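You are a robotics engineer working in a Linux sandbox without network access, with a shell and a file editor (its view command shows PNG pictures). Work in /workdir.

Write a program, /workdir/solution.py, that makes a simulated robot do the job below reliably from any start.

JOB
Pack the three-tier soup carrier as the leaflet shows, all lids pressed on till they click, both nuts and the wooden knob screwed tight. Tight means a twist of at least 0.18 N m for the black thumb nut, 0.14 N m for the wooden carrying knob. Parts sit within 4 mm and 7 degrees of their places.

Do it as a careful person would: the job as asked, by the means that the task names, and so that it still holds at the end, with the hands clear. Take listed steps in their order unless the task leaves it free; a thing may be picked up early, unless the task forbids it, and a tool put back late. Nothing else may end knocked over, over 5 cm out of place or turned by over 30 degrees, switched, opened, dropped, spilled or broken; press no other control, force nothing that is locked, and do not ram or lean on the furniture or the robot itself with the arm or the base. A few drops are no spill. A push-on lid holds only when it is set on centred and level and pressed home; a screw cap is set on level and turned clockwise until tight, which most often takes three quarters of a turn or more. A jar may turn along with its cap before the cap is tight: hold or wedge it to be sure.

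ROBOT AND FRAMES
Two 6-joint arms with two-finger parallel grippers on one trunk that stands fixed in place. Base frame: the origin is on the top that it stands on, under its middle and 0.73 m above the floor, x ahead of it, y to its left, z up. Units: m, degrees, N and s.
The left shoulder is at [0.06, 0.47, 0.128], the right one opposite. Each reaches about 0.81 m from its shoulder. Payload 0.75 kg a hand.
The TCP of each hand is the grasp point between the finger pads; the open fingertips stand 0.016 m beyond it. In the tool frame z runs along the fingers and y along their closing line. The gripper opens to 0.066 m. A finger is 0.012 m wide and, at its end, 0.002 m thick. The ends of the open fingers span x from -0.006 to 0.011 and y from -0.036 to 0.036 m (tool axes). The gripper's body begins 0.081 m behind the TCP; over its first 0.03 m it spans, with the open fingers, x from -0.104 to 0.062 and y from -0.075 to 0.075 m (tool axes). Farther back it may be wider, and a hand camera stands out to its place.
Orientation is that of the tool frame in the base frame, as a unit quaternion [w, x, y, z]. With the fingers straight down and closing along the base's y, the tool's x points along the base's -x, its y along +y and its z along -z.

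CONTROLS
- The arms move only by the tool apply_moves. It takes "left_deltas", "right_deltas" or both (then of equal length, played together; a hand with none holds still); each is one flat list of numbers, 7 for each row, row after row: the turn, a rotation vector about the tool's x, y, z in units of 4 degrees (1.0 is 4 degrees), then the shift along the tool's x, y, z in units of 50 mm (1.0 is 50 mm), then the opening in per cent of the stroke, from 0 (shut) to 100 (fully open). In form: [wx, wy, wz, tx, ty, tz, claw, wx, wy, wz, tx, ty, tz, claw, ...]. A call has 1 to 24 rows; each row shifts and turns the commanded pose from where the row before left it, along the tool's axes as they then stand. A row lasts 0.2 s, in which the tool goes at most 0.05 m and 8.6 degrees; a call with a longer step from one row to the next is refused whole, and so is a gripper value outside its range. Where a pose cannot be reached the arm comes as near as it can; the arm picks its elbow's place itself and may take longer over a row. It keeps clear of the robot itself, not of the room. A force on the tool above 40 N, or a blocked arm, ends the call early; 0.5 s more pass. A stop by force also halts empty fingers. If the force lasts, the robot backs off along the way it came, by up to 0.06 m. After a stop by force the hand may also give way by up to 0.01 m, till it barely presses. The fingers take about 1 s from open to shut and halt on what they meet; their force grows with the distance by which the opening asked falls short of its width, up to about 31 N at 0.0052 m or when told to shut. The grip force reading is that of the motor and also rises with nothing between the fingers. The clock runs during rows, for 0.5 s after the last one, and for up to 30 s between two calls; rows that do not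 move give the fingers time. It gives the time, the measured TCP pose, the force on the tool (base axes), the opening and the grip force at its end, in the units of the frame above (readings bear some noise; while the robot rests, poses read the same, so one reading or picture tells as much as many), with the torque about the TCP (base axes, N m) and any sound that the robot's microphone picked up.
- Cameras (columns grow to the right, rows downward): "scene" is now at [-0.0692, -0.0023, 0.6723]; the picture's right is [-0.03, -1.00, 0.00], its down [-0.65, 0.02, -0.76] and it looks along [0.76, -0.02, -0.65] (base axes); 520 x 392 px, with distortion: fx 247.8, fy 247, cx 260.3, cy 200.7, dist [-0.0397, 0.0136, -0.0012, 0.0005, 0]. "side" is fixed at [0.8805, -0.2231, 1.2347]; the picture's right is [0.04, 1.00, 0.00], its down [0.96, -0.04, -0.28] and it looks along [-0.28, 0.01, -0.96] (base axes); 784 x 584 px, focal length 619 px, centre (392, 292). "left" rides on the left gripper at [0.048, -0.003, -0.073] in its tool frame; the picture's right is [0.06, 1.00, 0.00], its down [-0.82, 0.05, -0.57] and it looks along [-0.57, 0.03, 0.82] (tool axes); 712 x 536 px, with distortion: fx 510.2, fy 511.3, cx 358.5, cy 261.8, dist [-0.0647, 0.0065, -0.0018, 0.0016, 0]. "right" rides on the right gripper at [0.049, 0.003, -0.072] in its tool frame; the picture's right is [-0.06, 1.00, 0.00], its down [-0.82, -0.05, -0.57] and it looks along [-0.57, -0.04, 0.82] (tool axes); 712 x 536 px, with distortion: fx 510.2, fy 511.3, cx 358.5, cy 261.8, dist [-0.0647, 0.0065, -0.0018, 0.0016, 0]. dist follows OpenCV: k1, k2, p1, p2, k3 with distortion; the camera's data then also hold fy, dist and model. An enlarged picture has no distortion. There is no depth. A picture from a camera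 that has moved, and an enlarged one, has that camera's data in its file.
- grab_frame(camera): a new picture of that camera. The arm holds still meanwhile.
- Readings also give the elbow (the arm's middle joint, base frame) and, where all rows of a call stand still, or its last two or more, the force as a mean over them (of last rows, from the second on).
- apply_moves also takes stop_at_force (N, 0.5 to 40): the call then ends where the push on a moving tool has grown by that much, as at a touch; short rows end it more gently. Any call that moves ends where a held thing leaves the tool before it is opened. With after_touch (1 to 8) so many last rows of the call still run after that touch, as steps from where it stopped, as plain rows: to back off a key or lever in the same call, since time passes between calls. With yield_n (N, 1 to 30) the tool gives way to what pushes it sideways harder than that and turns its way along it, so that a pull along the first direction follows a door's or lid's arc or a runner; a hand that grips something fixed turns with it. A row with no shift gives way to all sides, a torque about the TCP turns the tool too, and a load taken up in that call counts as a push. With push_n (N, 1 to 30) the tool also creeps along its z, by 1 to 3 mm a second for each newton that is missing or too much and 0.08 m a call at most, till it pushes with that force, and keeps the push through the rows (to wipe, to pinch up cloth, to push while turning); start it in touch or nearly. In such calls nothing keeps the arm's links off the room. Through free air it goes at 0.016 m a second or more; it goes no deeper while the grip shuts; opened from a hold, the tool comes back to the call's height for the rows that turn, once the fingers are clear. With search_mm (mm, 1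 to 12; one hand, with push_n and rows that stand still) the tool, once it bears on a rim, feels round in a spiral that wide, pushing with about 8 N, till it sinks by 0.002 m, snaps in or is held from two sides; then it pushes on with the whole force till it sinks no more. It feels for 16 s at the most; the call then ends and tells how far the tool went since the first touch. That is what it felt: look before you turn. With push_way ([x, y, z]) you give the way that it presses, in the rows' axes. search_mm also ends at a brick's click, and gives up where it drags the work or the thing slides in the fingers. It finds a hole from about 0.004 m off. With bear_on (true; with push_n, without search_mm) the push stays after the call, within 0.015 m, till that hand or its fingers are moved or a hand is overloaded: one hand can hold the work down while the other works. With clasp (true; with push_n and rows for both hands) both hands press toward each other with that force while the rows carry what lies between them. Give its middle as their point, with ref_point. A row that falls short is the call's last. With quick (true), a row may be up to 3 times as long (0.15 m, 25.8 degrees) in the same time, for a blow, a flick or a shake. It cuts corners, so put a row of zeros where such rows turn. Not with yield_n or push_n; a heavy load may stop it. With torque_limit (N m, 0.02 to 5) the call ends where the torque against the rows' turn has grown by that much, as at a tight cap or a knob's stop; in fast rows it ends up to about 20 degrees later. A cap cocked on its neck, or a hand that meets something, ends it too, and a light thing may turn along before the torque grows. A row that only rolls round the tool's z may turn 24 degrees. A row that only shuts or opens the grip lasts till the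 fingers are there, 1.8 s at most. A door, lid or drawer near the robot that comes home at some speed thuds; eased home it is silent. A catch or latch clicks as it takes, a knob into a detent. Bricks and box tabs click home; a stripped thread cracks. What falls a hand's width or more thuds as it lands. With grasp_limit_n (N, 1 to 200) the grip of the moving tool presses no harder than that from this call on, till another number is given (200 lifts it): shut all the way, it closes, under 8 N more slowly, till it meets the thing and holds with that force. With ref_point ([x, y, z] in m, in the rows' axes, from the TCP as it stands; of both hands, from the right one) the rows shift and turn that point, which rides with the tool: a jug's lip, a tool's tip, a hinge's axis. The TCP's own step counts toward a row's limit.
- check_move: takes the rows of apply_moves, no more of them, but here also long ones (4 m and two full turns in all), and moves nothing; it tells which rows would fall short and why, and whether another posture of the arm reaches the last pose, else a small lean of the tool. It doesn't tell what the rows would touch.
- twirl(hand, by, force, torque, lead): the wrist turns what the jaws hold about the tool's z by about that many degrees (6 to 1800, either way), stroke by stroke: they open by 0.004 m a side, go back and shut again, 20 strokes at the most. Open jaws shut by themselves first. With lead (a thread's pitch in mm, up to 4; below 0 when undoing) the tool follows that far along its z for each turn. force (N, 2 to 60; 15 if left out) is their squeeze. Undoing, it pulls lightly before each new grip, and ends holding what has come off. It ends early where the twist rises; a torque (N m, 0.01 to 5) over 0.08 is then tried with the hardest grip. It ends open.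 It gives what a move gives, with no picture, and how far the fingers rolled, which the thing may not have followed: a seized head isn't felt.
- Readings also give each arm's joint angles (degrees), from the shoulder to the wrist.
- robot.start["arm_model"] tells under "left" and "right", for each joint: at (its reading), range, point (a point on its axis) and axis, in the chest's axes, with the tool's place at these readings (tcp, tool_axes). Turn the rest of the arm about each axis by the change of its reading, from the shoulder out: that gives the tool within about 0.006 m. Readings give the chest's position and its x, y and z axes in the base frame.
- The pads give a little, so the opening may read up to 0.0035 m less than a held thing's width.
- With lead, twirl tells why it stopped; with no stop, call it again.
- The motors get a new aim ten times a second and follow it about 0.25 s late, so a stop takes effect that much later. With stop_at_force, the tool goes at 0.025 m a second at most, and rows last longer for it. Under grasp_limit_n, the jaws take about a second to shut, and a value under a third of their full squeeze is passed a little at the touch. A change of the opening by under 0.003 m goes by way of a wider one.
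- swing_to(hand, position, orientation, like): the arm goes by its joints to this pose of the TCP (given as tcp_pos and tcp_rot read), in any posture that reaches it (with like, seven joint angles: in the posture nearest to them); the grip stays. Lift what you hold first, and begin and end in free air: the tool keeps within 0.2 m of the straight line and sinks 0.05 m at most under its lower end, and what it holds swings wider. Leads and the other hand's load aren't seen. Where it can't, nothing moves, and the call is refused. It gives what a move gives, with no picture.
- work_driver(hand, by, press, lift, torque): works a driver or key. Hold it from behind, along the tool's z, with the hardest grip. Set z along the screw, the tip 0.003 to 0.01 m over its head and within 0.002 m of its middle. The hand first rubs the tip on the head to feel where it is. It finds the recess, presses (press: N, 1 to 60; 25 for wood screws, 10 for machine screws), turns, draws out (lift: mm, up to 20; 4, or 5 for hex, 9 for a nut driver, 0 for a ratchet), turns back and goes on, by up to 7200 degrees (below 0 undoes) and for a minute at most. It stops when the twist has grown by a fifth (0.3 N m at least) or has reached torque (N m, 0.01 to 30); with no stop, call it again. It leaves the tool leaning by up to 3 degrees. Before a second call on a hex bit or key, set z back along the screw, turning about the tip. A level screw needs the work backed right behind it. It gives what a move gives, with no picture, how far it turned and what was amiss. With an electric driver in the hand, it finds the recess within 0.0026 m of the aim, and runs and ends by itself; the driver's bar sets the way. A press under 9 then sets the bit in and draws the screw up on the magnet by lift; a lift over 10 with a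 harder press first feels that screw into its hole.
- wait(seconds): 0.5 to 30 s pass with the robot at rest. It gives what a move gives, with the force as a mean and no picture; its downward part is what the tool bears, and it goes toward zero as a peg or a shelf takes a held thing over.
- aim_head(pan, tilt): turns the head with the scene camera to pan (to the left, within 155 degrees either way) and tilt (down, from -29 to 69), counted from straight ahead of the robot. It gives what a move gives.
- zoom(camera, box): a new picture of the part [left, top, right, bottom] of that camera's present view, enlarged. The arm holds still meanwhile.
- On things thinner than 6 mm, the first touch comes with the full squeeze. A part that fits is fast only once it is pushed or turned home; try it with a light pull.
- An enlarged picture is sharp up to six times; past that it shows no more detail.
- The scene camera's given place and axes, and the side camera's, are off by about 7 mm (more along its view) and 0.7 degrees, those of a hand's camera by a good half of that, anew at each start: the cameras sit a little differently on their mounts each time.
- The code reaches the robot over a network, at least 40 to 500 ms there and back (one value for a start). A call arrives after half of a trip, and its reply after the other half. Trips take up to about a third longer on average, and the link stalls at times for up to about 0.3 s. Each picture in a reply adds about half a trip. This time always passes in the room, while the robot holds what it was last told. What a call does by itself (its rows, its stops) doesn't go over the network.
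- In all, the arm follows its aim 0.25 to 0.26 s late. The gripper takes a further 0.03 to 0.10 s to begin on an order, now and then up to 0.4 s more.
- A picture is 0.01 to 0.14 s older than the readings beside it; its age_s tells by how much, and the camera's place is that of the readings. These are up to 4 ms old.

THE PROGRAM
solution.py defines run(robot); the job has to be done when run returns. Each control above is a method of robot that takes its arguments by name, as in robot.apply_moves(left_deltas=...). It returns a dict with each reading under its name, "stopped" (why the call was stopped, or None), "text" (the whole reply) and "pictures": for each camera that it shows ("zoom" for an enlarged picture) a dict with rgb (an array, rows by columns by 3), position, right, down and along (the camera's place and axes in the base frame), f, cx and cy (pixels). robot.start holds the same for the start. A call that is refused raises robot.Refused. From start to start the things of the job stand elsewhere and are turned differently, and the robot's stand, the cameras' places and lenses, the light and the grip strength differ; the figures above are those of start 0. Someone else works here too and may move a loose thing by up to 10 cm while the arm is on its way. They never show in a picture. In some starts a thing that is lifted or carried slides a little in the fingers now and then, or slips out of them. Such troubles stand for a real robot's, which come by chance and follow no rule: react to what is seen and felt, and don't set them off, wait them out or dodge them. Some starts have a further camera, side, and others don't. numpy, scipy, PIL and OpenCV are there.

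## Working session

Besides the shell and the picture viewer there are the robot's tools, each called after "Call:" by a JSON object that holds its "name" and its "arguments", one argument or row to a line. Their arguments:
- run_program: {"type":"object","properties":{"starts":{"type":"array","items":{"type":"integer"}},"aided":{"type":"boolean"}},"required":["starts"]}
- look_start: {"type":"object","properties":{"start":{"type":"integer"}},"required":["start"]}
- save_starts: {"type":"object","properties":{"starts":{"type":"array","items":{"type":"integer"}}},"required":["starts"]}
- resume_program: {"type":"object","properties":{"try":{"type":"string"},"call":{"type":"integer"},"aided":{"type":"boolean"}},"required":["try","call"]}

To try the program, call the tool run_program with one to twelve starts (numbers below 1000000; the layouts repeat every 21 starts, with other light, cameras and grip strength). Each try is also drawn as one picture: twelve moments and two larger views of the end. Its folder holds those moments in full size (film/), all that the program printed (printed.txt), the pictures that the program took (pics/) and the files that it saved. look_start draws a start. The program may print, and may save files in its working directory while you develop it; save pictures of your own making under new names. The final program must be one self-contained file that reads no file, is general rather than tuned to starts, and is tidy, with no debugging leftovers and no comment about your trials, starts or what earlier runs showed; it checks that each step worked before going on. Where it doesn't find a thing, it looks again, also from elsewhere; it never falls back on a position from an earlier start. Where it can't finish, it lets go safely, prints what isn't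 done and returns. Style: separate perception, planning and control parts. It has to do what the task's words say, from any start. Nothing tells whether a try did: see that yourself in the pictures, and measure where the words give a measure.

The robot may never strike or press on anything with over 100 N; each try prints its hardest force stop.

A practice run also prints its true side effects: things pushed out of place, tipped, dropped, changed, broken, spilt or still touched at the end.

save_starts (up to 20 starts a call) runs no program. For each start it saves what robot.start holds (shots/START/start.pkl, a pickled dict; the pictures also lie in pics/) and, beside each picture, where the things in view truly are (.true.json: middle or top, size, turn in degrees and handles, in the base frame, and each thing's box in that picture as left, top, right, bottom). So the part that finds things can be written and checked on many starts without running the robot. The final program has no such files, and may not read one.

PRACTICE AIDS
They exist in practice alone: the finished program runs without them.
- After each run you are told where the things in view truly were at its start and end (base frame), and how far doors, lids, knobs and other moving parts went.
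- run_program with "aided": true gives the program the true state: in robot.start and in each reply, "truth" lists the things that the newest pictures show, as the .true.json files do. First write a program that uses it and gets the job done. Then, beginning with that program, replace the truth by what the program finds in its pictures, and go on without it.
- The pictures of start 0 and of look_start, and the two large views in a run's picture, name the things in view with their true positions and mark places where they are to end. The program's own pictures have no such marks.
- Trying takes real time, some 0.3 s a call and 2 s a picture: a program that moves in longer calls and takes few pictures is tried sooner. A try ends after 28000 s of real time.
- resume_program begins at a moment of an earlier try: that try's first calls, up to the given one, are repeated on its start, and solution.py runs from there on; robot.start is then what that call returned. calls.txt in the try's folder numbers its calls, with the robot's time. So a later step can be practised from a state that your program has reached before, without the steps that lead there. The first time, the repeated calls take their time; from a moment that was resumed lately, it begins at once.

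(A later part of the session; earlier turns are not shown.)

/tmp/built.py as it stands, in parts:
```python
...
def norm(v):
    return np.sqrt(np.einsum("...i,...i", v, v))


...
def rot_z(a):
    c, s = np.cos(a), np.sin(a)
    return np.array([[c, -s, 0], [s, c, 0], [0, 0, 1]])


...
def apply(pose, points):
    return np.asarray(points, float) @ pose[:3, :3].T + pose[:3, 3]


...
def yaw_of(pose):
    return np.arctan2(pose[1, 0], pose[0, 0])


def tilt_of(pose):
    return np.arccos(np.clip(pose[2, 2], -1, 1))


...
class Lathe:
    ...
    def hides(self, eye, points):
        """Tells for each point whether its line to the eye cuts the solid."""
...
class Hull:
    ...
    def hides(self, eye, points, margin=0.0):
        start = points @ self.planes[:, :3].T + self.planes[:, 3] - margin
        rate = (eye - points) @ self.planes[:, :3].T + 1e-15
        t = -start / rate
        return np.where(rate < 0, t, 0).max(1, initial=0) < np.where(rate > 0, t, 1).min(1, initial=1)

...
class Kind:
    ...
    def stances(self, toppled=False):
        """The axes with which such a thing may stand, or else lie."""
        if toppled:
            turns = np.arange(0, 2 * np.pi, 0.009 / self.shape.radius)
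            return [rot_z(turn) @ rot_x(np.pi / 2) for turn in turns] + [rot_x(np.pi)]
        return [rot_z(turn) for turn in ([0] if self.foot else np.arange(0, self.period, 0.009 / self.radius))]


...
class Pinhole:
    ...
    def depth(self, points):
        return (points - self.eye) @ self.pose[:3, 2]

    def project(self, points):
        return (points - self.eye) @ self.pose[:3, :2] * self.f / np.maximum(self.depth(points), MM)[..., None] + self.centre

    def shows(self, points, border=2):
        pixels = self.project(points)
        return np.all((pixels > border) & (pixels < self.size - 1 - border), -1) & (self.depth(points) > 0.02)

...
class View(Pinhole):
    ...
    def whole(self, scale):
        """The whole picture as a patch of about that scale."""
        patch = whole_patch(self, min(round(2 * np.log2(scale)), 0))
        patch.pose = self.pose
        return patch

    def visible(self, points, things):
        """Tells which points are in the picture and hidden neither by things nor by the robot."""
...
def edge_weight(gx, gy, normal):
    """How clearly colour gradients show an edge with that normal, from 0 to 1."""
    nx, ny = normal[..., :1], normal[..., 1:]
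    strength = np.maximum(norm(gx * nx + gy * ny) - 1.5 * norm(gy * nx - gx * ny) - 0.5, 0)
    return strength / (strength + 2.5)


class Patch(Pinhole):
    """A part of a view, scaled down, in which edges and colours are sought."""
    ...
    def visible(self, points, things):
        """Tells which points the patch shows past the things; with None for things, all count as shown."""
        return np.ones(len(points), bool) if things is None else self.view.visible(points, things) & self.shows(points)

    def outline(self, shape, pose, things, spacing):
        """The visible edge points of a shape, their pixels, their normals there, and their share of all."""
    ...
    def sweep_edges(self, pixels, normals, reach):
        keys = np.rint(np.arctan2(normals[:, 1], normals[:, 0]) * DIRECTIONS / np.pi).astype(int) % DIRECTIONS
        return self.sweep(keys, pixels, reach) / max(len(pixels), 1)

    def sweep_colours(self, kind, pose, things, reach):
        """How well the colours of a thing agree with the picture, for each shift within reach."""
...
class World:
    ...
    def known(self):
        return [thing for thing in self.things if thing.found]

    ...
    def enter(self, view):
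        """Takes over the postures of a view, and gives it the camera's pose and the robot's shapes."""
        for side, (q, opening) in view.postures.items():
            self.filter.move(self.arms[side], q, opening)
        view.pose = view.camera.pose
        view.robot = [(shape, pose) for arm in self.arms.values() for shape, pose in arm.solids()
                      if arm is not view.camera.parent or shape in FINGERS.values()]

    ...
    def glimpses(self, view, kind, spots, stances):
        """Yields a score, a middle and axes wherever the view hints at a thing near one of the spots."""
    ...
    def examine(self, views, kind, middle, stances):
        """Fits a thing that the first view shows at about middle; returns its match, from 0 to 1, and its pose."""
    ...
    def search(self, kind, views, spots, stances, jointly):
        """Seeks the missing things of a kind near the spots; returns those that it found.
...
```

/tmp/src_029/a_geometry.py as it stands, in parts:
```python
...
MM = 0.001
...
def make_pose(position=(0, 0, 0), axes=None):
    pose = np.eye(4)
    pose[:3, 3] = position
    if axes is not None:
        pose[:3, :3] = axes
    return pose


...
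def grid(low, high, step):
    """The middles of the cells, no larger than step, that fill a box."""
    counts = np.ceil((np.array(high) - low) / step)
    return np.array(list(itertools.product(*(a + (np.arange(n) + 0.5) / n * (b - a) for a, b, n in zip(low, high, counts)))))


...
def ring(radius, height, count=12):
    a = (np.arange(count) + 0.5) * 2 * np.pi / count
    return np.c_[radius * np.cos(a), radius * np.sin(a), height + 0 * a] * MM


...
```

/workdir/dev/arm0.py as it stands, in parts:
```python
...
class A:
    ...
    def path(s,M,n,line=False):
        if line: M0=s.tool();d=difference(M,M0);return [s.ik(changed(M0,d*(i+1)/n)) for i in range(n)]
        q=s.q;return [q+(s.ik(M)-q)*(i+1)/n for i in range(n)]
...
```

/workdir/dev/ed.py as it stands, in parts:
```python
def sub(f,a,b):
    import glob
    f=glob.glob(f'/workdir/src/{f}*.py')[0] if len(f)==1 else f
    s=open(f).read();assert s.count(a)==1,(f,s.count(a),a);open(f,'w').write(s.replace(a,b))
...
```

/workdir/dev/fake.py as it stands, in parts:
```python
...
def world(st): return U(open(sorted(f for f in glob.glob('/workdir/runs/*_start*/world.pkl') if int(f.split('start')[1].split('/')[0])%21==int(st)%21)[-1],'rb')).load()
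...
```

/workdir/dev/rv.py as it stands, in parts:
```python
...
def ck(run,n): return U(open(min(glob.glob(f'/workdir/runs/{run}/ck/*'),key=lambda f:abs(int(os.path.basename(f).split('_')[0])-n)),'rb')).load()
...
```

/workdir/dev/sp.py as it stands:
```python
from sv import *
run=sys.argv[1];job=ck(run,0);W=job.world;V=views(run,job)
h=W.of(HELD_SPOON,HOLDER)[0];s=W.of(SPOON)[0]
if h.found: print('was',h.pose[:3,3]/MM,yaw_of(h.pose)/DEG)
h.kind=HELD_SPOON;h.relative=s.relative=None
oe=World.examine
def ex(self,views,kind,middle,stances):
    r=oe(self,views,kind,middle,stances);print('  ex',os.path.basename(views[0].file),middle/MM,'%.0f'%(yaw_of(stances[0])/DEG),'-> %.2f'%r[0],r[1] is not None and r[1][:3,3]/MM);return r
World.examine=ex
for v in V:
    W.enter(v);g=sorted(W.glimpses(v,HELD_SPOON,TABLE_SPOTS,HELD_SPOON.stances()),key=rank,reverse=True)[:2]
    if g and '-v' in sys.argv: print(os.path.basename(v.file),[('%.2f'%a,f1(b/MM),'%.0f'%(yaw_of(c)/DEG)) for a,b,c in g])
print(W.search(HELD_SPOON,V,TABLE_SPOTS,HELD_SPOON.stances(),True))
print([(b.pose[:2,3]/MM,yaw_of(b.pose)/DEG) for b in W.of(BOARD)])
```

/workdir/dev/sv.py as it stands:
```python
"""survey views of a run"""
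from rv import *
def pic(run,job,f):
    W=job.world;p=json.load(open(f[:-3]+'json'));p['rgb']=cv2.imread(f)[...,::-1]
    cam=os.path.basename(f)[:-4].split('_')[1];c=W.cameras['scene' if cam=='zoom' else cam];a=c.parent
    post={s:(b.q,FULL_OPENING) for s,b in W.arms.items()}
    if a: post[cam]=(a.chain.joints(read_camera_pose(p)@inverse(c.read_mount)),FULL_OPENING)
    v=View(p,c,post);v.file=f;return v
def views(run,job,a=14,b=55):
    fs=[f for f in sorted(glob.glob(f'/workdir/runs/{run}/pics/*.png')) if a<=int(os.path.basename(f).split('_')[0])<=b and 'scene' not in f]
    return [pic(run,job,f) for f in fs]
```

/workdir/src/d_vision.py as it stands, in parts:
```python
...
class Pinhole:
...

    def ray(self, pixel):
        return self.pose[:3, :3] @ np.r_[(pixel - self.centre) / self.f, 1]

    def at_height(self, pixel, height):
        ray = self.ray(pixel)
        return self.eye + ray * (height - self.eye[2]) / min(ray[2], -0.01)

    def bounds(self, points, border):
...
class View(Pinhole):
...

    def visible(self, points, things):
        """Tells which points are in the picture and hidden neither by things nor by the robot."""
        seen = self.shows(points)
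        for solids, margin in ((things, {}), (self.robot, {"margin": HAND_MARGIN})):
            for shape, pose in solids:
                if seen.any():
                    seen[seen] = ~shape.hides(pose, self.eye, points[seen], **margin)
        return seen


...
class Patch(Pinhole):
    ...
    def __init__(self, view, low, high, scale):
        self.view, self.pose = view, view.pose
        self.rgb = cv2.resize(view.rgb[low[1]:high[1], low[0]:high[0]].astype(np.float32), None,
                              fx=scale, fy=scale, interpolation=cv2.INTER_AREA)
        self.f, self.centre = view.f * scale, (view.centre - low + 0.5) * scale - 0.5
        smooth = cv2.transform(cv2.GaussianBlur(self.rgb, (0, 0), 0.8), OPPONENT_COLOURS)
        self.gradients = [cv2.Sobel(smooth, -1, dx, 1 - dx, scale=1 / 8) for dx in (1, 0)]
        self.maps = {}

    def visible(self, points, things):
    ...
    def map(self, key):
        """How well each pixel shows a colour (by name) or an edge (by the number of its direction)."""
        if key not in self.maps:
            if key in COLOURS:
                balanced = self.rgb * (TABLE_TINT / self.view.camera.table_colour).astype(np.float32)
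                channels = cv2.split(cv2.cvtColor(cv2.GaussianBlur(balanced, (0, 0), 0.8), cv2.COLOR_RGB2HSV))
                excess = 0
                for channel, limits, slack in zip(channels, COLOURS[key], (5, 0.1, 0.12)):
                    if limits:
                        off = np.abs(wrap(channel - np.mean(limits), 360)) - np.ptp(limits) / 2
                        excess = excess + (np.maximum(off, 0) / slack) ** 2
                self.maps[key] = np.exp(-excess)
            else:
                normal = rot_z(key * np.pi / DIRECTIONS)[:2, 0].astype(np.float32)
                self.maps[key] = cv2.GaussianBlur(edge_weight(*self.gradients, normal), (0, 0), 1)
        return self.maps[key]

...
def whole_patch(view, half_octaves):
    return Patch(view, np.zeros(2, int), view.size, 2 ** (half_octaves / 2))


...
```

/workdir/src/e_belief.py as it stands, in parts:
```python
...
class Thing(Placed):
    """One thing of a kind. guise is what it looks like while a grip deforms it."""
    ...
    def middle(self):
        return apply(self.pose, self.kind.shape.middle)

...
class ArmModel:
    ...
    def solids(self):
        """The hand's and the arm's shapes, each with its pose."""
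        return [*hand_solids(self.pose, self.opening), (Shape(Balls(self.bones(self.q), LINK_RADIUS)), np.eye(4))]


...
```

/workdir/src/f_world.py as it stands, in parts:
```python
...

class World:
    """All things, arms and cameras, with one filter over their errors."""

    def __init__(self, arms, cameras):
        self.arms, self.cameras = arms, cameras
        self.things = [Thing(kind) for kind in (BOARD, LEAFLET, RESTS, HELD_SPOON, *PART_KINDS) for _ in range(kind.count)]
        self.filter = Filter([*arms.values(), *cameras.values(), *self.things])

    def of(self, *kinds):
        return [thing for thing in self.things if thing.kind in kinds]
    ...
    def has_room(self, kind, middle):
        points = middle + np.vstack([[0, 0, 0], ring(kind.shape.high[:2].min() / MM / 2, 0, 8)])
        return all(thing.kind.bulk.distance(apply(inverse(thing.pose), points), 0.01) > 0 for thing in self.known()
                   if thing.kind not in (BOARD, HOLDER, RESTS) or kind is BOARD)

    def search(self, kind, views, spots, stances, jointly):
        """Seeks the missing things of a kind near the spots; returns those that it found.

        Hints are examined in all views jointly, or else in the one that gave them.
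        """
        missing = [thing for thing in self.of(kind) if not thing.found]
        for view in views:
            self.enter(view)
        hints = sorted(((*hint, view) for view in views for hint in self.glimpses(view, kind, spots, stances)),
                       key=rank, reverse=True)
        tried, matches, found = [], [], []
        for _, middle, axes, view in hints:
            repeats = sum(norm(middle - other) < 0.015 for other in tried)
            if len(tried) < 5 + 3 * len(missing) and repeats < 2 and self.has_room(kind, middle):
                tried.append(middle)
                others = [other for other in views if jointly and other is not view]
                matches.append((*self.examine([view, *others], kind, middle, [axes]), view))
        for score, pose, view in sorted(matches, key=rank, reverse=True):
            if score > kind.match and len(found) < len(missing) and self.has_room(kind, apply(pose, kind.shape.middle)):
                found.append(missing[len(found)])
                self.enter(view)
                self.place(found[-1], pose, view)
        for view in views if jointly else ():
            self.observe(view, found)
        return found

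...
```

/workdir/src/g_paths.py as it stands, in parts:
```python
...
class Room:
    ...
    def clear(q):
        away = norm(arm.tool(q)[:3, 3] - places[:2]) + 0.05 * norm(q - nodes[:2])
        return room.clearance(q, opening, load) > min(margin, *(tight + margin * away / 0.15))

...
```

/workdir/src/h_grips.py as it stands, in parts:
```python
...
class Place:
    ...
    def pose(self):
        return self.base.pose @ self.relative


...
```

```bash
cd /workdir && cat dev/ed.py dev/why.py dev/top.py | head -70; cat > dev/q40.py <<'E'
from rv import *
job=ck('037_start40',1095);W=job.world
for t in W.known():
    if t.kind in (KNOB,FRAME,SPOON,HOLDER,LEAFLET): print(t.name,t.pose[:3,3]/MM,yaw_of(t.pose)/DEG)
j0=ck('037_start40',100);print(np.array(j0.plan.troubles),[t.name for t in j0.plan.early],[t.name for t in j0.plan.late])
j0=ck('037_start40',0);print(j0.world.of(KNOB)[0].pose[:3,3]/MM)
E
./py dev/q40.py; grep -E "knob" runs/037_start40/log.txt | cut -c1-150| head; grep STATION runs/037_*/log.txt
```

```text
def sub(f,a,b):
    import glob
    f=glob.glob(f'/workdir/src/{f}*.py')[0] if len(f)==1 else f
    s=open(f).read();assert s.count(a)==1,(f,s.count(a),a);open(f,'w').write(s.replace(a,b))
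def redef(f,name,new):
    """replace a def/class (name or Class.method) by new text"""
    import glob,ast
    f=glob.glob(f'/workdir/src/{f}*.py')[0];s=open(f).read();n=ast.parse(s)
    for part in name.split('.'): n=[x for x in n.body if getattr(x,'name',0)==part][0]
    L=s.split('\n');a=min([n.lineno]+[d.lineno for d in n.decorator_list])-1
    L[a:n.end_lineno+(0 if new else 1)]=new.strip('\n').split('\n') if new else [];open(f,'w').write('\n'.join(L))
from rv import *
import fake
def why(W,t,pose=None,spread=SPREAD_TO_LEAVE,n=6):
    pose=t.pose if pose is None else pose;out=[]
    for room in rooms_without(W,t):
        for g in GRIPS[t.kind]:
            for p in likenesses(t.kind,pose):
                tool=p@g.tool;q=room.arm.joints(tool)
                if q is None: continue
                c=np.r_[room.around_hand(tool,g.width+spread),room.around_links(q)]/MM
                out.append((-c.min(),gdesc(g),c,tool[:3,2],awkwardness(q),come_down(room,tool,g.width+spread,.03,99).cost))
    for o in sorted(out,key=rank)[:n]: print(*o[1:])
if __name__=='__main__':
  for s in (11,8):
    W=fake.world(s);t=max(W.of(PHIAL),key=lambda t:tilt_of(t.pose));print(s,t.pose[:3,3]/MM,t.pose[:3,2].round(2).tolist());why(W,t)
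from rv import *
import fake
COL={FRAME:(120,120,120),BLUE_TIN:(255,80,0),GREEN_TIN:(0,160,0),RED_TIN:(0,0,255),POT_LID:(0,140,255),POT:(200,200,0),ROLL:(60,120,180),PHIAL:(255,0,255),NUT:(0,0,0),KNOB:(20,40,120)}
def top(W,label,extra=()):
    k=480;im=np.full((330,560,3),255,np.uint8);px=lambda p:np.rint(np.c_[280-p[:,1]*k,(0.8-p[:,0])*k]).astype(int)
    for t in W.known():
        p=px(apply(t.pose,t.kind.skin if t.kind not in (BOARD,LEAFLET) else t.kind.surface))
        if t.kind in(BOARD,LEAFLET): cv2.polylines(im,[cv2.convexHull(p.astype(np.int32))],True,(150,190,210))
        else:
            p=p[(p[:,0]>=0)&(p[:,0]<560)&(p[:,1]>=0)&(p[:,1]<330)];im[p[:,1],p[:,0]]=COL.get(t.kind,(170,170,170))
        if t.kind is FRAME:
            for q in px(apply(t.pose,np.array([[74,0,0],[-74,0,0],[0,-74,0]])*MM)): cv2.circle(im,tuple(map(int,q)),3,0,-1)
    for a in W.arms.values():
        for r in(.55,.65): cv2.circle(im,tuple(map(int,px(a.chain.shoulder[None])[0])),int(r*k),(200,230,200))
    for p in extra:
        cv2.circle(im,tuple(map(int,px(p[None,:3,3])[0])),int(.086*k),(0,0,200))
        for q in px(apply(p,np.array([[74,0,0],[-74,0,0]])*MM)): cv2.circle(im,tuple(map(int,q)),3,(0,0,200),-1)
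    cv2.putText(im,str(label),(5,20),0,.7,0);return im
def J(s): return U(open(f'/tmp/fake{s}/job.pkl','rb')).load()
if __name__=='__main__':
    ims=[top((j:=J(s)).world,s,[j.plan.station]) for s in sys.argv[1:]];ims+=[ims[0]*0]*(-len(ims)%3)
    cv2.imwrite('/tmp/m.png',np.vstack([np.hstack(ims[i:i+3]) for i in range(0,len(ims),3)]))
leaflet [276.3  27.7  -0.1] 2.6028135351271855
spoon holder [499.9 222.7   9.0] 89.33800383059722
frame [376.9 -41.7   0.0] 120.33720473433041
spoon [440.6  -4.8   8.1] -58.90968834938813
knob [631.6 508.1  33.9] 0.022199409322864815
[0.6 0.5 0.0 0.2 2.3 0.0 0.5 1.9 0.0 0.1 2.9 0.0 0.2 1.7 0.0 0.6 0.2 0.0 0.2 1.2 0.0 0.2 1.4 0.0 1.2 1.0 0.0 0.6 1.2 0.0 0.9 1.8 0.0 0.8 2.9 0.0 0.3 0.2 0.0 0.3 0.2 0.0 0.1 0.5 0.0 0.2 0.3 0.0 0.2
 1.3 0.3 0.0 0.9 1.1 1.5 1.7 0.2 0.2 0.0 inf 1.9] ['nut'] []
[632.0 508.4  34.1]
1095 1603s UNABLE no hand can take the knob ['f', 'fill', 'bring', 'plan_move']
1095 1603s UNABLE no hand can take the knob ['f', 'fill', 'bring', 'plan_move']
1095 1603s UNABLE no hand can take the knob ['f', 'fill', 'bring', 'plan_move']
1095 1603s UNABLE no hand can take the knob ['f', 'fill', 'bring', 'plan_move']
1095 1603s UNABLE no hand can take the knob ['f', 'fill', 'bring', 'plan_move']
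1095 1603s UNABLE no hand can take the knob ['f', 'fill', 'bring', 'plan_move']
runs/037_start36/log.txt:122 262s STATION [376.3 -85.1] 122 max trouble 3.6
runs/037_start37/log.txt:76 227s STATION [352.3 -28.4] 147 max trouble 2.8
runs/037_start39/log.txt:101 251s STATION [376.3 -40.3] 145 max trouble 3.2
runs/037_start40/log.txt:115 256s STATION [376.3 -40.3] 120 max trouble inf
runs/037_start44/log.txt:77 205s STATION [382.2 -34.3] 140 max trouble 3.1
runs/037_start45/log.txt:164 400s STATION [403.2 -88.1] 120 max trouble 3.0
runs/037_start47/log.txt:121 319s STATION [382.2 -34.3] 142 max trouble 3.3
runs/037_start48/log.txt:78 193s STATION [373.3 -37.3] -34 max trouble 3.0
runs/037_start52/log.txt:123 274s STATION [403.2 -16.4] -35 max trouble 5.3
runs/037_start55/log.txt:77 197s STATION [394.2 -97.0] -62 max trouble 2.8
runs/037_start59/log.txt:146 344s STATION [358.3 97.0] 35 max trouble 1.9
runs/037_start77/log.txt:142 401s STATION [373.3 79.1] 59 max trouble 3.0
```

```bash
cd /workdir && cat > dev/crops.py <<'E'
from sv import *
def crops(W,V,middle,half,draw=(),out='/tmp/m.png',size=220,cols=6,most=12):
    ims=[]
    for v in V:
        W.enter(v)
        if not v.visible(middle[None],[])[0]: continue
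        c=v.project(middle);r=half*v.f/v.depth(middle);k=size/2/r
        M=np.array([[k,0,size/2-k*c[0]],[0,k,size/2-k*c[1]]]);im=cv2.warpAffine(v.rgb[...,::-1].copy(),M,(size,size),flags=cv2.INTER_CUBIC)
        p=Patch.__new__(Patch);p.view,p.pose,p.rgb,p.f,p.centre=v,v.pose,v.rgb,v.f,v.centre
        for kind,pose in draw:
            for x,y in np.rint(p.outline(kind.shape,pose,[],6/k)[1]@M[:,:2].T+M[:,2]).astype(int):
                if 0<=x<size and 0<=y<size: im[y,x]=(0,255,0)
        cv2.putText(im,os.path.basename(v.file)[:-4],(2,12),0,.4,(0,255,255));ims.append(im)
    ims=ims[:most];ims+=[ims[0]*0]*(-len(ims)%cols);cv2.imwrite(out,np.vstack([np.hstack(ims[i:i+cols]) for i in range(0,len(ims),cols)]))
E
cat > dev/q40.py <<'E'
from crops import *
run='037_start40';job=ck(run,0);W=job.world;V=views(run,job);t=W.of(KNOB)[0]
crops(W,V,t.middle,.05,[(KNOB,t.pose)]+[(BOARD,b.pose) for b in W.of(BOARD)],size=300,cols=4)
E
./py dev/q40.py
```

```text
(no output)
```

View /tmp/m.png

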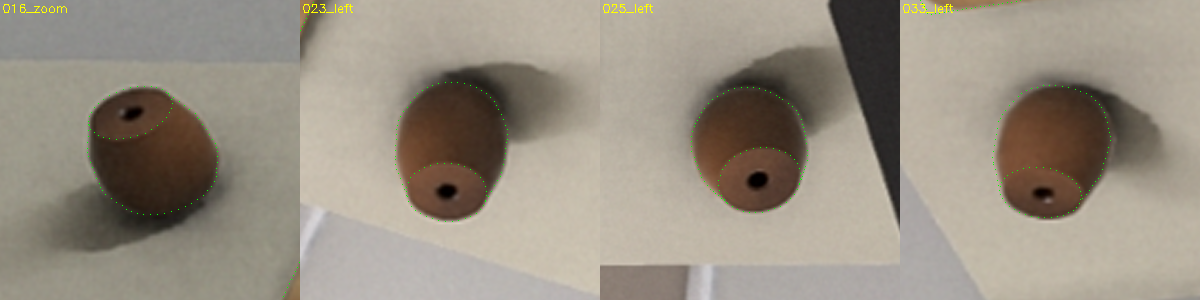

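```bash
cd /workdir && nproc && free -g | head -2 && ls -d runs/03[3-7]_* | wc -l && cat > dev/e1.py <<'E'
from ed import *
sub('f','''        hints = sorted(((*hint, view) for view in views for hint in self.glimpses(view, kind, spots, stances)),
                       key=rank, reverse=True)
        tried, matches, found = [], [], []
        for _, middle, axes, view in hints:
''','''        hints = [(*hint, view) for view in views for hint in self.glimpses(view, kind, spots, stances)]
        tried, matches, found = [], [], []
        for _, middle, axes, view in best_supported(hints) if jointly and hints else sorted(hints, key=rank, reverse=True):
''')
sub('f','''class World:
''','''def best_supported(hints):
    """Sorts hints, each a score, a middle, axes and a view, by their own score and those of hints nearby in other views."""
    scores, middles, _, views = map(np.array, zip(*hints))
    support = scores ** 2
    for number, near in enumerate(cKDTree(middles).query_ball_point(middles, 0.009)):
        support[number] += sum({views[other]: scores[other] ** 2 for other in sorted(near, key=scores.item)}.values())
    return [hints[number] for number in np.argsort(-support)]


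class World:
''')
E
./py dev/e1.py; time ./py dev/sp.py 037_start59; ./py dev/sp.py 037_start77
```

```text
2
               total        used        free      shared  buff/cache   available
Mem:               3           0           2           0           0           3
34
  ex 027_left.png [327.1 257.4  78.1] 33 -> 0.04 [331.5 261.3   8.8]
  ex 024_left.png [577.3 280.5  78.1] 163 -> 0.04 [574.9 278.6   9.1]
  ex 029_left.png [580.7 303.0  78.1] 0 -> 0.03 [579.9 308.7   9.0]
  ex 055_right.png [ 733.0 -522.3   78.1] 130 -> 0.09 [ 737.9 -528.1    0.0]
  ex 022_left.png [330.2 387.0  78.1] 65 -> 0.05 [325.0 390.1   9.0]
  ex 050_right.png [618.3 -25.4  78.1] 65 -> 0.04 [623.2 -23.8   0.1]
  ex 016_zoom.png [475.8 -59.1  78.1] 0 -> 0.10 [484.1 -60.6  -0.0]
  ex 041_left.png [332.0 393.8  78.1] 65 -> 0.04 [327.9 395.9   9.0]
[]
[(array([466.6, 357.7]), np.float64(2.1296699502843444)), (array([ 479.4, -238.5]), np.float64(0.4565570004438296))]
  ex 042_left.png [505.8 272.6  78.1] 163 -> 0.20 [502.9 277.0   8.8]
  ex 015_zoom.png [504.9 277.3  78.1] 98 -> 0.36 [500.1 275.4   8.5]
  ex 033_left.png [366.7 404.4  78.1] 98 -> 0.03 [362.1 403.0   9.1]
  ex 030_left.png [626.2 -84.6  78.1] 130 -> 0.02 [ 631.4 -124.7    4.7]
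  ex 024_left.png [588.9 279.2  78.1] 163 -> 0.02 [585.6 279.4   9.0]
  ex 039_left.png [580.2  62.9  78.1] 130 -> 0.05 [589.6  62.6   0.0]
  ex 027_left.png [334.1 245.8  78.1] 33 -> 0.02 [336.1 252.6   9.0]
  ex 037_left.png [ 682.1 -193.9   78.1] 130 -> 0.07 [ 691.5 -200.6    0.1]
[<e_belief.Thing object at 0x7f3a17944770>]
[(array([ 480.9, -245.3]), np.float64(-0.5604984882310328)), (array([486.9, 335.0]), np.float64(-0.5769438680645319))]
real	0m8.764s
user	0m8.712s
sys	0m0.048s
```

```bash
cd /workdir && cat > dev/q59.py <<'E'
from crops import *
run=sys.argv[1];job=ck(run,0);W=job.world;V=views(run,job)
for v in V: W.enter(v)
h=W.of(HELD_SPOON,HOLDER)[0]
if h.found: pose=h.pose;h.relative=W.of(SPOON)[0].relative=None
else: sc,pose=W.examine(V,HELD_SPOON,np.array(eval(sys.argv[2]))*MM,[rot_z(92*DEG)]);print(sc,pose[:3,3]/MM)
for v in V:
    W.enter(v)
    m=apply(pose,HELD_SPOON.shape.middle)
    if not v.shows(m): continue
    p=v.whole(v.depth(m)/v.f/max(HELD_SPOON.shape.radius/30,1.2*MM))
    o=p.outline(HELD_SPOON.shape,pose,None,4);out=[]
    for c,pts in HELD_SPOON.paints.items():
        pts=apply(pose,pts);pts=pts[v.visible(pts,W.solids())&~HELD_SPOON.shape.hides(pose,v.eye,pts)]
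        if len(pts):
            px=v.project(pts).astype(int);rgb=(v.rgb[px[:,1],px[:,0]]*TABLE_TINT/v.camera.table_colour).astype(np.float32)
            out.append((c,np.median(cv2.cvtColor(rgb[None],cv2.COLOR_RGB2HSV)[0],0).round(2).tolist()))
    print(os.path.basename(v.file),'vis %.2f'%v.visible(o[0],W.solids()).mean(),'edge %.2f col %.2f'%(p.sweep_edges(*o[1:3],2).max(),p.sweep_colours(HELD_SPOON,pose,None,1).max()),[(c,f1(np.multiply(x,[1,100,100]))) for c,x in out])
E
./py dev/q59.py 037_start59 "(487.7,300.3,78)"; ./py dev/q59.py 037_start77 "(504.9,277.3,78)"; ./py dev/q59.py 037_start44
```

```text
0.3921260141464878 [482.6 298.9   8.1]
015_zoom.png vis 1.00 edge 0.39 col 0.93 [('brown', '[28.2 74.0 30.0]'), ('grey', '[31.0 28.0 51.0]')]
018_zoom.png vis 0.77 edge 0.28 col 0.24 [('brown', '[28.8 77.0 29.0]'), ('grey', '[33.4 57.0 47.0]')]
022_left.png vis 0.00 edge 0.11 col 0.66 []
024_left.png vis 0.36 edge 0.31 col 0.94 [('brown', '[29.2 62.0 36.0]')]
027_left.png vis 1.00 edge 0.25 col 0.94 [('brown', '[30.5 47.0 73.0]'), ('grey', '[33.7 29.0 55.0]')]
029_left.png vis 1.00 edge 0.42 col 0.91 [('brown', '[29.5 65.0 32.0]'), ('grey', '[31.9 36.0 54.0]')]
032_left.png vis 1.00 edge 0.36 col 0.94 [('brown', '[30.5 55.0 35.0]'), ('grey', '[31.4 34.0 58.0]')]
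041_left.png vis 0.00 edge 0.10 col 0.50 []
0.3631989830283834 [500.1 275.4   8.5]
015_zoom.png vis 1.00 edge 0.41 col 0.94 [('brown', '[29.5 70.0 34.0]'), ('grey', '[34.7 27.0 51.0]')]
018_zoom.png vis 0.58 edge 0.29 col 0.23 [('brown', '[28.1 71.0 30.0]')]
022_left.png vis 0.00 edge 0.10 col 0.13 []
024_left.png vis 0.45 edge 0.32 col 0.94 [('brown', '[29.2 61.0 36.0]')]
027_left.png vis 1.00 edge 0.26 col 0.94 [('brown', '[30.8 47.0 76.0]'), ('grey', '[34.1 22.0 55.0]')]
030_left.png vis 1.00 edge 0.47 col 0.91 [('brown', '[29.0 63.0 37.0]'), ('grey', '[32.8 34.0 61.0]')]
033_left.png vis 1.00 edge 0.44 col 0.94 [('brown', '[29.2 59.0 27.0]'), ('grey', '[34.8 30.0 53.0]')]
042_left.png vis 0.34 edge 0.37 col 0.94 [('brown', '[28.8 67.0 33.0]')]
015_zoom.png vis 1.00 edge 0.51 col 0.94 [('brown', '[29.5 71.0 35.0]'), ('grey', '[34.2 26.0 53.0]')]
018_zoom.png vis 0.70 edge 0.34 col 0.24 [('brown', '[29.8 69.0 32.0]')]
027_left.png vis 1.00 edge 0.38 col 0.94 [('brown', '[30.9 49.0 77.0]'), ('grey', '[38.7 19.0 89.0]')]
029_left.png vis 1.00 edge 0.50 col 0.91 [('brown', '[27.4 65.0 33.0]'), ('grey', '[34.9 29.0 53.0]')]
033_left.png vis 1.00 edge 0.44 col 0.94 [('brown', '[29.9 57.0 34.0]'), ('grey', '[33.2 30.0 61.0]')]
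037_left.png vis 0.51 edge 0.40 col 0.94 [('brown', '[28.6 65.0 37.0]')]
039_left.png vis 0.49 edge 0.39 col 0.94 [('brown', '[27.9 63.0 45.0]')]
042_left.png vis 0.65 edge 0.34 col 0.23 [('brown', '[28.5 64.0 38.0]')]
051_right.png vis 0.41 edge 0.17 col 0.20 [('brown', '[32.0 49.0 87.0]')]
```

```bash
cd /workdir && cat > dev/q59b.py <<'E'
from crops import *
run=sys.argv[1];job=ck(run,0);W=job.world;V=views(run,job);H=[]
for v in V:
    W.enter(v);g=sorted(W.glimpses(v,HELD_SPOON,TABLE_SPOTS,HELD_SPOON.stances()),key=rank,reverse=True)[:1];H+=[(*x,v) for x in g]
ims=[]
for s,m,a,v in sorted(H,key=rank,reverse=True)[:12]:
    crops(W,[v],m,.1,[(HELD_SPOON,make_pose(m-HELD_SPOON.shape.middle,a))],cols=1) if v.visible(m[None],[])[0] else cv2.imwrite('/tmp/m.png',np.zeros((220,220,3),np.uint8));ims.append(cv2.imread('/tmp/m.png'))
cv2.imwrite('/tmp/m.png',np.vstack([np.hstack(ims[:6]),np.hstack(ims[6:])]))
E
./py dev/q59b.py 037_start59; grep -n "class Shape" -A48 src/a_geometry.py; grep -n "def solids" -B1 -A8 src/e_belief.py
```

```text
276:class Shape:
277-    """A union of solids."""
278-
279-    def __init__(self, *solids):
280-        self.solids = solids
281-        self.low = np.min([s.low for s in solids], 0)
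282-        self.high = np.max([s.high for s in solids], 0)
283-        self.middle = (self.low + self.high) / 2
284-        self.radius = norm(self.high - self.low) / 2
285-
286-    def edges(self, pose, eye, step):
287-        pieces = [e for s in self.solids for e in s.edges(apply(inverse(pose), eye), step)]
288-        points, tangents = (np.vstack(column) for column in zip(*pieces))
289-        return apply(pose, points), tangents @ pose[:3, :3].T
290-
291-    def surface(self, fine, coarse):
292-        """Points on the solids, at most one in each cube of the fine size."""
293-        points = np.vstack([solid.surface(fine, coarse) for solid in self.solids])
294-        return points[np.unique(np.rint(points / fine * 1.5), axis=0, return_index=True)[1]]
295-
296-    def hides(self, pose, eye, points, **margin):
297-        back = inverse(pose)
298-        eye, points = apply(back, eye), apply(back, points)
299-        rays = unit(points - eye)
300-        hidden = np.zeros(len(points), bool)
301-
302-        def near(thing):
303-            middle = (thing.low + thing.high) / 2 - eye
304-            size = norm(thing.high - thing.low) / 2 + 2 * sum(margin.values())
305-            return (middle @ middle - (rays @ middle) ** 2 < size ** 2) & ~hidden
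306-
307-        if near(self).any():
308-            for solid in self.solids:
309-                test = near(solid)
310-                if test.any():
311-                    hidden[test] = solid.hides(eye, points[test] - 0.6 * MM * rays[test], **margin)
312-        return hidden
313-
314-    def distance(self, points, limit):
315-        """The least distance of the points from the shape, or limit if they are farther off."""
316-        over = np.abs(points.T - self.middle[:, None]) - (self.high - self.middle)[:, None]
317-        points = points[np.maximum(np.maximum(over[0], over[1]), over[2]) < limit]
318-        return min([limit, *(solid.distance(points).min() for solid in self.solids if len(points))])
150-
151:    def solids(self):
152-        """The hand's and the arm's shapes, each with its pose."""
153-        return [*hand_solids(self.pose, self.opening), (Shape(Balls(self.bones(self.q), LINK_RADIUS)), np.eye(4))]
154-
155-
156-class Filter:
157-    """An extended Kalman filter over the errors of all its members."""
158-
159-    def __init__(self, members):
```

View /tmp/m.png

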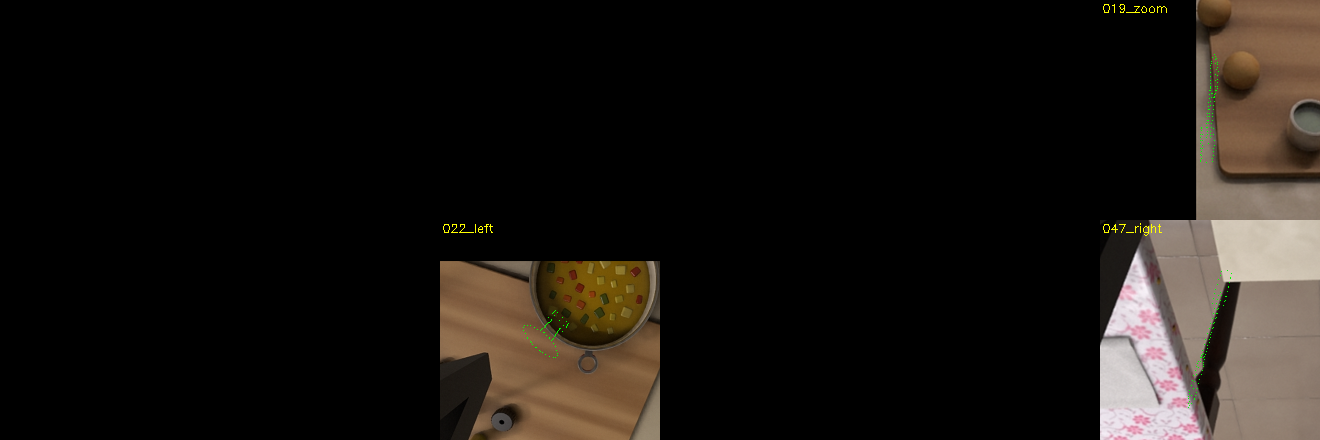

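```bash
cd /workdir && cat > dev/e2.py <<'E'
from ed import *
sub('d','''    def ray(self, pixel):
        return self.pose[:3, :3] @ np.r_[(pixel - self.centre) / self.f, 1]

    def at_height(self, pixel, height):
        ray = self.ray(pixel)
        return self.eye + ray * (height - self.eye[2]) / min(ray[2], -0.01)
''','''    def ray(self, pixels):
        return (pixels - self.centre) / self.f @ self.pose[:3, :2].T + self.pose[:3, 2]

    def at_height(self, pixels, height):
        rays = self.ray(pixels)
        return self.eye + rays * (height - self.eye[2]) / np.minimum(rays[..., 2:], -0.01)
''')
sub('d','''    def visible(self, points, things):
        """Tells which points are in the picture and hidden''','''    @functools.cached_property
    def past_robot(self):
        """A coarse picture that is 0 where the view shows the robot or comes near it, and else 1."""
        pixels = np.stack(np.meshgrid(*(np.arange(4, side, 8) for side in self.size)), -1)
        seen = self.visible(self.at_height(pixels.reshape(-1, 2), 0), []).reshape(pixels.shape[:2])
        return cv2.erode(seen.astype(np.float32), np.ones((3, 3)))

    def visible(self, points, things):
        """Tells which points are in the picture and hidden''')
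sub('d','''        self.maps = {}
''','''        self.maps, self.mask = {}, 1
''')
sub('d','''cv2.GaussianBlur(edge_weight(*self.gradients, normal), (0, 0), 1)''','''cv2.GaussianBlur(edge_weight(*self.gradients, normal) * self.mask, (0, 0), 1)''')
sub('d','''    return Patch(view, np.zeros(2, int), view.size, 2 ** (half_octaves / 2))
''','''    patch = Patch(view, np.zeros(2, int), view.size, 2 ** (half_octaves / 2))
    patch.mask = cv2.resize(view.past_robot, patch.size)
    return patch
''')
E
./py dev/e2.py; cat > dev/srch.py <<'E'
"""lose each thing of some kinds, search again in the survey views: rank of the true hint, its match, best false match"""
from sv import *
kinds=[getattr(c_parts,k) for k in sys.argv[1].split(',')]
oe=World.examine;L=[]
def ex(self,views,kind,middle,stances):
    r=oe(self,views,kind,middle,stances);L.append(r);return r
World.examine=ex
for run in sys.argv[2:]:
    run=os.path.basename(run)
    try: job=ck(run,0)
    except Exception as e: continue
    W=job.world;V=views(run,job,14,54);out=[];t0=time.time()
    for c in W.cameras.values(): vars(c).setdefault('sums',.01*np.eye(6,7))
    for kind in kinds:
        for t in W.of(kind,*[HOLDER]*(kind is HELD_SPOON)):
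            keep=[(u,u.relative,u.kind) for u in W.things];was=t.found and t.pose;t.relative=None;t.kind=kind
            if kind is HELD_SPOON: W.of(SPOON)[0].relative=None
            L.clear();W.observe=W.place=lambda *a:0
            W.search(kind,V,TABLE_SPOTS,kind.stances(was is not False and tilt_of(was)>.7),True)
            if was is False: out.append(f'{kind.name[:5]} NEW '+str([(round(s,2),f1(p[:3,3]/MM)) for s,p in sorted(L,key=rank)[-1:] if s]))
            else:
                ok=[p is not None and norm((p-was)[:3,3])<.012 for s,p in L];near=[p is not None and norm((p-was)[:3,3])<.03 for s,p in L]
                out.append(f'{kind.name[:5]} #{ok.index(True) if any(ok) else "NONE"} %.2f/%.2f'%(max([0]+[s for (s,p),o in zip(L,ok) if o]),max([0]+[s for (s,p),o in zip(L,near) if not o])))
            for u,r,k in keep: u.relative,u.kind=r,k
    print(run,*out,'%.0fs'%(time.time()-t0),sep=' | ',flush=True)
E
(./py dev/srch.py HELD_SPOON,NUT runs/037_* > /tmp/a.txt 2>&1 &  ./py dev/srch.py HELD_SPOON,NUT runs/036_* > /tmp/b.txt 2>&1; wait); cat /tmp/a.txt /tmp/b.txt
```

```text
037_start36 | spoon #0 0.46/0.09 | nut #0 0.62/0.21 | nut #0 0.56/0.21 | 9s
037_start37 | spoon #0 0.42/0.07 | nut #0 0.60/0.24 | nut #0 0.46/0.24 | 9s
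037_start39 | spoon #0 0.39/0.07 | nut #0 0.61/0.23 | nut #0 0.66/0.23 | 9s
037_start40 | spoon #0 0.39/0.10 | nut #0 0.58/0.26 | nut #0 0.65/0.26 | 9s
037_start44 | spoon #0 0.41/0.07 | nut #0 0.54/0.41 | nut #0 0.46/0.41 | 10s
037_start45 | spoon #2 0.45/0.15 | nut #0 0.62/0.44 | nut NEW [(np.float64(0.44), '[695.6 -184.8 8.8]')] | 10s
037_start47 | spoon #0 0.36/0.13 | nut #0 0.53/0.25 | nut #0 0.52/0.25 | 9s
037_start48 | spoon #4 0.37/0.10 | nut #0 0.54/0.37 | nut #0 0.62/0.37 | 9s
037_start52 | spoon #0 0.48/0.10 | nut #0 0.57/0.27 | nut #0 0.55/0.27 | 9s
037_start55 | spoon #2 0.41/0.16 | nut #0 0.55/0.22 | nut #0 0.48/0.22 | 9s
037_start59 | spoon NEW [(np.float64(0.39), '[482.6 298.9 8.1]')] | nut #0 0.52/0.25 | nut #0 0.45/0.25 | 10s
037_start77 | spoon NEW [(np.float64(0.36), '[500.2 275.5 8.5]')] | nut #0 0.46/0.32 | nut #6 0.34/0.32 | 9s
036_start23 | spoon #0 0.41/0.17 | nut #0 0.59/0.36 | nut #0 0.44/0.36 | 9s
036_start27 | spoon #4 0.39/0.12 | nut #0 0.59/0.35 | nut #0 0.64/0.35 | 9s
036_start28 | spoon #0 0.43/0.09 | nut #0 0.58/0.28 | nut #0 0.48/0.28 | 9s
036_start29 | spoon #1 0.39/0.10 | nut #0 0.62/0.30 | nut #0 0.50/0.30 | 8s
036_start30 | spoon #0 0.42/0.08 | nut #0 0.48/0.34 | nut #0 0.45/0.34 | 9s
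036_start31 | spoon #0 0.50/0.11 | nut #0 0.65/0.21 | nut #0 0.59/0.21 | 10s
036_start32 | spoon #1 0.46/0.14 | nut #0 0.68/0.21 | nut #0 0.65/0.21 | 9s
036_start38 | spoon #5 0.41/0.10 | nut #0 0.53/0.27 | nut #0 0.40/0.27 | 9s
036_start41 | spoon #6 0.42/0.07 | nut #0 0.50/0.21 | nut #0 0.41/0.21 | 9s
036_start42 | spoon #1 0.39/0.13 | nut #0 0.56/0.23 | nut #0 0.46/0.23 | 9s
036_start54 | spoon #0 0.46/0.12 | nut #0 0.49/0.28 | nut #NONE 0.00/0.23 | 19s
036_start56 | spoon #0 0.38/0.12 | nut #0 0.44/0.37 | nut #NONE 0.00/0.37 | 10s
```

```bash
cd /workdir && grep -E "MOVE nut" runs/037_start45/log.txt runs/036_start54/log.txt runs/037_start77/log.txt | cut -c1-170; cat > dev/q45.py <<'E'
from crops import *
oe=World.examine;L=[]
def ex(self,views,kind,middle,stances):
    r=oe(self,views,kind,middle,stances);L.append(r);return r
World.examine=ex
rows=[]
def row(W,V,pose):
    crops(W,V,apply(pose,NUT.shape.middle),.035,[(NUT,pose)],size=170,cols=7,most=7);rows.append(cv2.imread('/tmp/m.png'))
for run in ('037_start44','037_start45','037_start48'):
    job=ck(run,0);W=job.world;V=views(run,job,14,54);W.things.append(Thing(NUT));L.clear();W.observe=W.place=lambda *a:0
    W.search(NUT,V,TABLE_SPOTS,NUT.stances(),True);s,p=max(L,key=rank);print(run,s,p[:3,3]/MM);row(W,V,p)
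for run in ('037_start77','036_start54','036_start56'):
    job=ck(run,0);W=job.world;V=views(run,job,14,54);p=W.of(NUT)[1].pose;print(run,p[:3,3]/MM,tilt_of(p)/DEG);row(W,V,p)
cv2.imwrite('/tmp/m.png',np.vstack(rows))
E
./py dev/q45.py
```

```text
runs/037_start45/log.txt:832 1412s MOVE nut left pitch 45 at [-4.2 0.0 21.5] cost 1.3/4.0 [656.2 44.2 -0.1] tilt 0 -> [367.0 -26.0 180.5] SEAT
runs/037_start45/log.txt:1027 1769s MOVE nut right pitch 74 at [-7.1 0.0 17.1] cost 0.9/4.7 [695.6 -185.2 8.2] tilt 36 -> [441.7 -153.3 180.5] SEAT
runs/036_start54/log.txt:863 1276s MOVE nut left pitch 38 at [-3.3 0.0 21.9] cost 0.3/2.8 [549.2 238.5 8.9] tilt 0 -> [384.5 -38.8 180.6] SEAT
runs/036_start54/log.txt:1008 1511s MOVE nut left pitch 81 at [-7.6 0.0 15.5] cost 1.2/10.6 [699.5 176.1 8.2] tilt 42 -> [559.3 328.4 9.0] rest
runs/036_start54/log.txt:1033 1547s MOVE nut left pitch 60 at [-5.9 0.0 19.7] cost 1.1/5.8 [559.9 324.4 8.9] tilt 1 -> [461.3 -163.4 180.6] SEAT
037_start44 0.40926808074552046 [486.7 166.2   9.0]
037_start45 0.4404343030618437 [ 695.6 -184.8    8.8]
037_start48 0.3711027848287786 [484.5 175.9   9.0]
037_start77 [252.9 402.1  -0.0] 0.010083105704643387
036_start54 [699.9 176.0   7.7] 42.36291341077633
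036_start56 [247.4 404.9  -0.0] 0.019318563854379994
```

View /tmp/m.png

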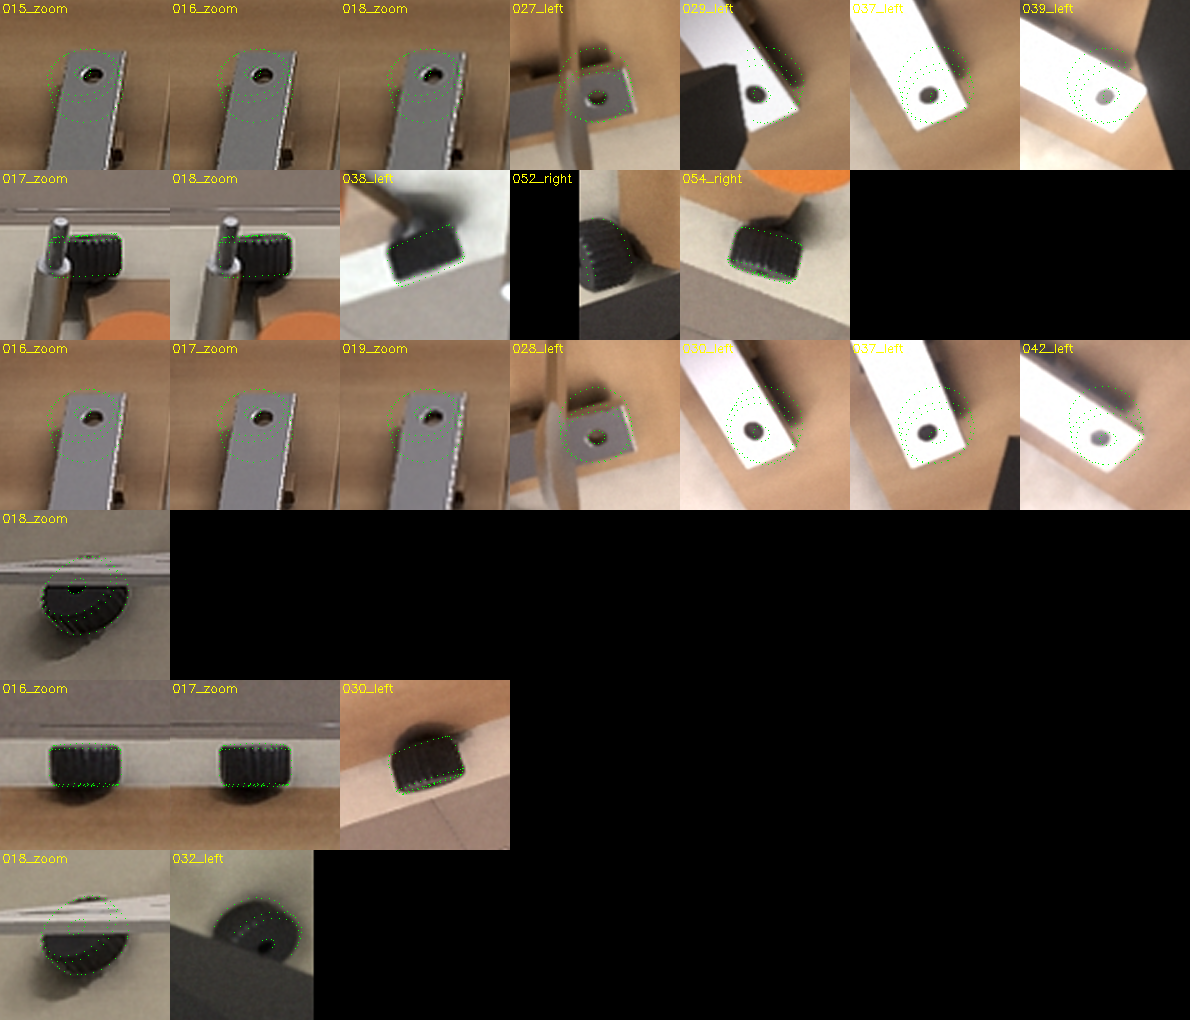

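```bash
cd /workdir && cat > dev/e3.py <<'E'
from ed import *
sub('f','''        points = middle + np.vstack([[0, 0, 0], ring(kind.shape.high[:2].min() / MM / 2, 0, 8)])
''','''        points = middle + grid([-0.4] * 3, [0.4] * 3, 0.4) * (kind.shape.high - kind.shape.middle).min()
        points = np.vstack([points, middle + ring(kind.shape.high[:2].min() / MM / 2, 0, 8)])
''')
sub('f','len(tried) < 5 + 3 * len(missing)','len(tried) < 5 + 5 * jointly + 3 * len(missing)')
E
./py dev/e3.py; grep -n "def grid" -A6 src/a_geometry.py; cat > dev/q48.py <<'E'
from crops import *
run='037_start48';job=ck(run,1100);W=job.world;V=views(run,job,1116,1170)
crops(W,V,np.array([.552,.066,.002]),.1,[],size=300,cols=5,most=10)
E
./py dev/q48.py; grep -E "FIND|UNABLE" runs/036_start23/log.txt | cut -c1-100
```

```text
128:def grid(low, high, step):
129-    """The middles of the cells, no larger than step, that fill a box."""
130-    counts = np.ceil((np.array(high) - low) / step)
131-    return np.array(list(itertools.product(*(a + (np.arange(n) + 0.5) / n * (b - a) for a, b, n in zip(low, high, counts)))))
132-
133-
134-class Lathe:
431 743s UNABLE the pot lid is not where it was ['f', 'take', 'reach_for', 'check_standing']
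435 750s FIND pot lid [530.8 -15.4 0.0]
1103 1721s UNABLE the spoon is not where it was ['insert', 'leave', 'inspect', 'check_standing']
1109 1732s FIND spoon [425.3 18.2 0.0]
1161 1848s UNABLE the spoon is nowhere to be seen ['recover', 'f', 'find_again', 'seek']
1203 1972s UNABLE the spoon is nowhere to be seen ['fill', 'bring', 'choose_part', 'seek']
1246 2090s UNABLE the spoon is nowhere to be seen ['fill', 'bring', 'choose_part', 'seek']
1291 2216s UNABLE the spoon is nowhere to be seen ['fill', 'bring', 'choose_part', 'seek']
1331 2328s UNABLE the spoon is nowhere to be seen ['fill', 'bring', 'choose_part', 'seek']
```

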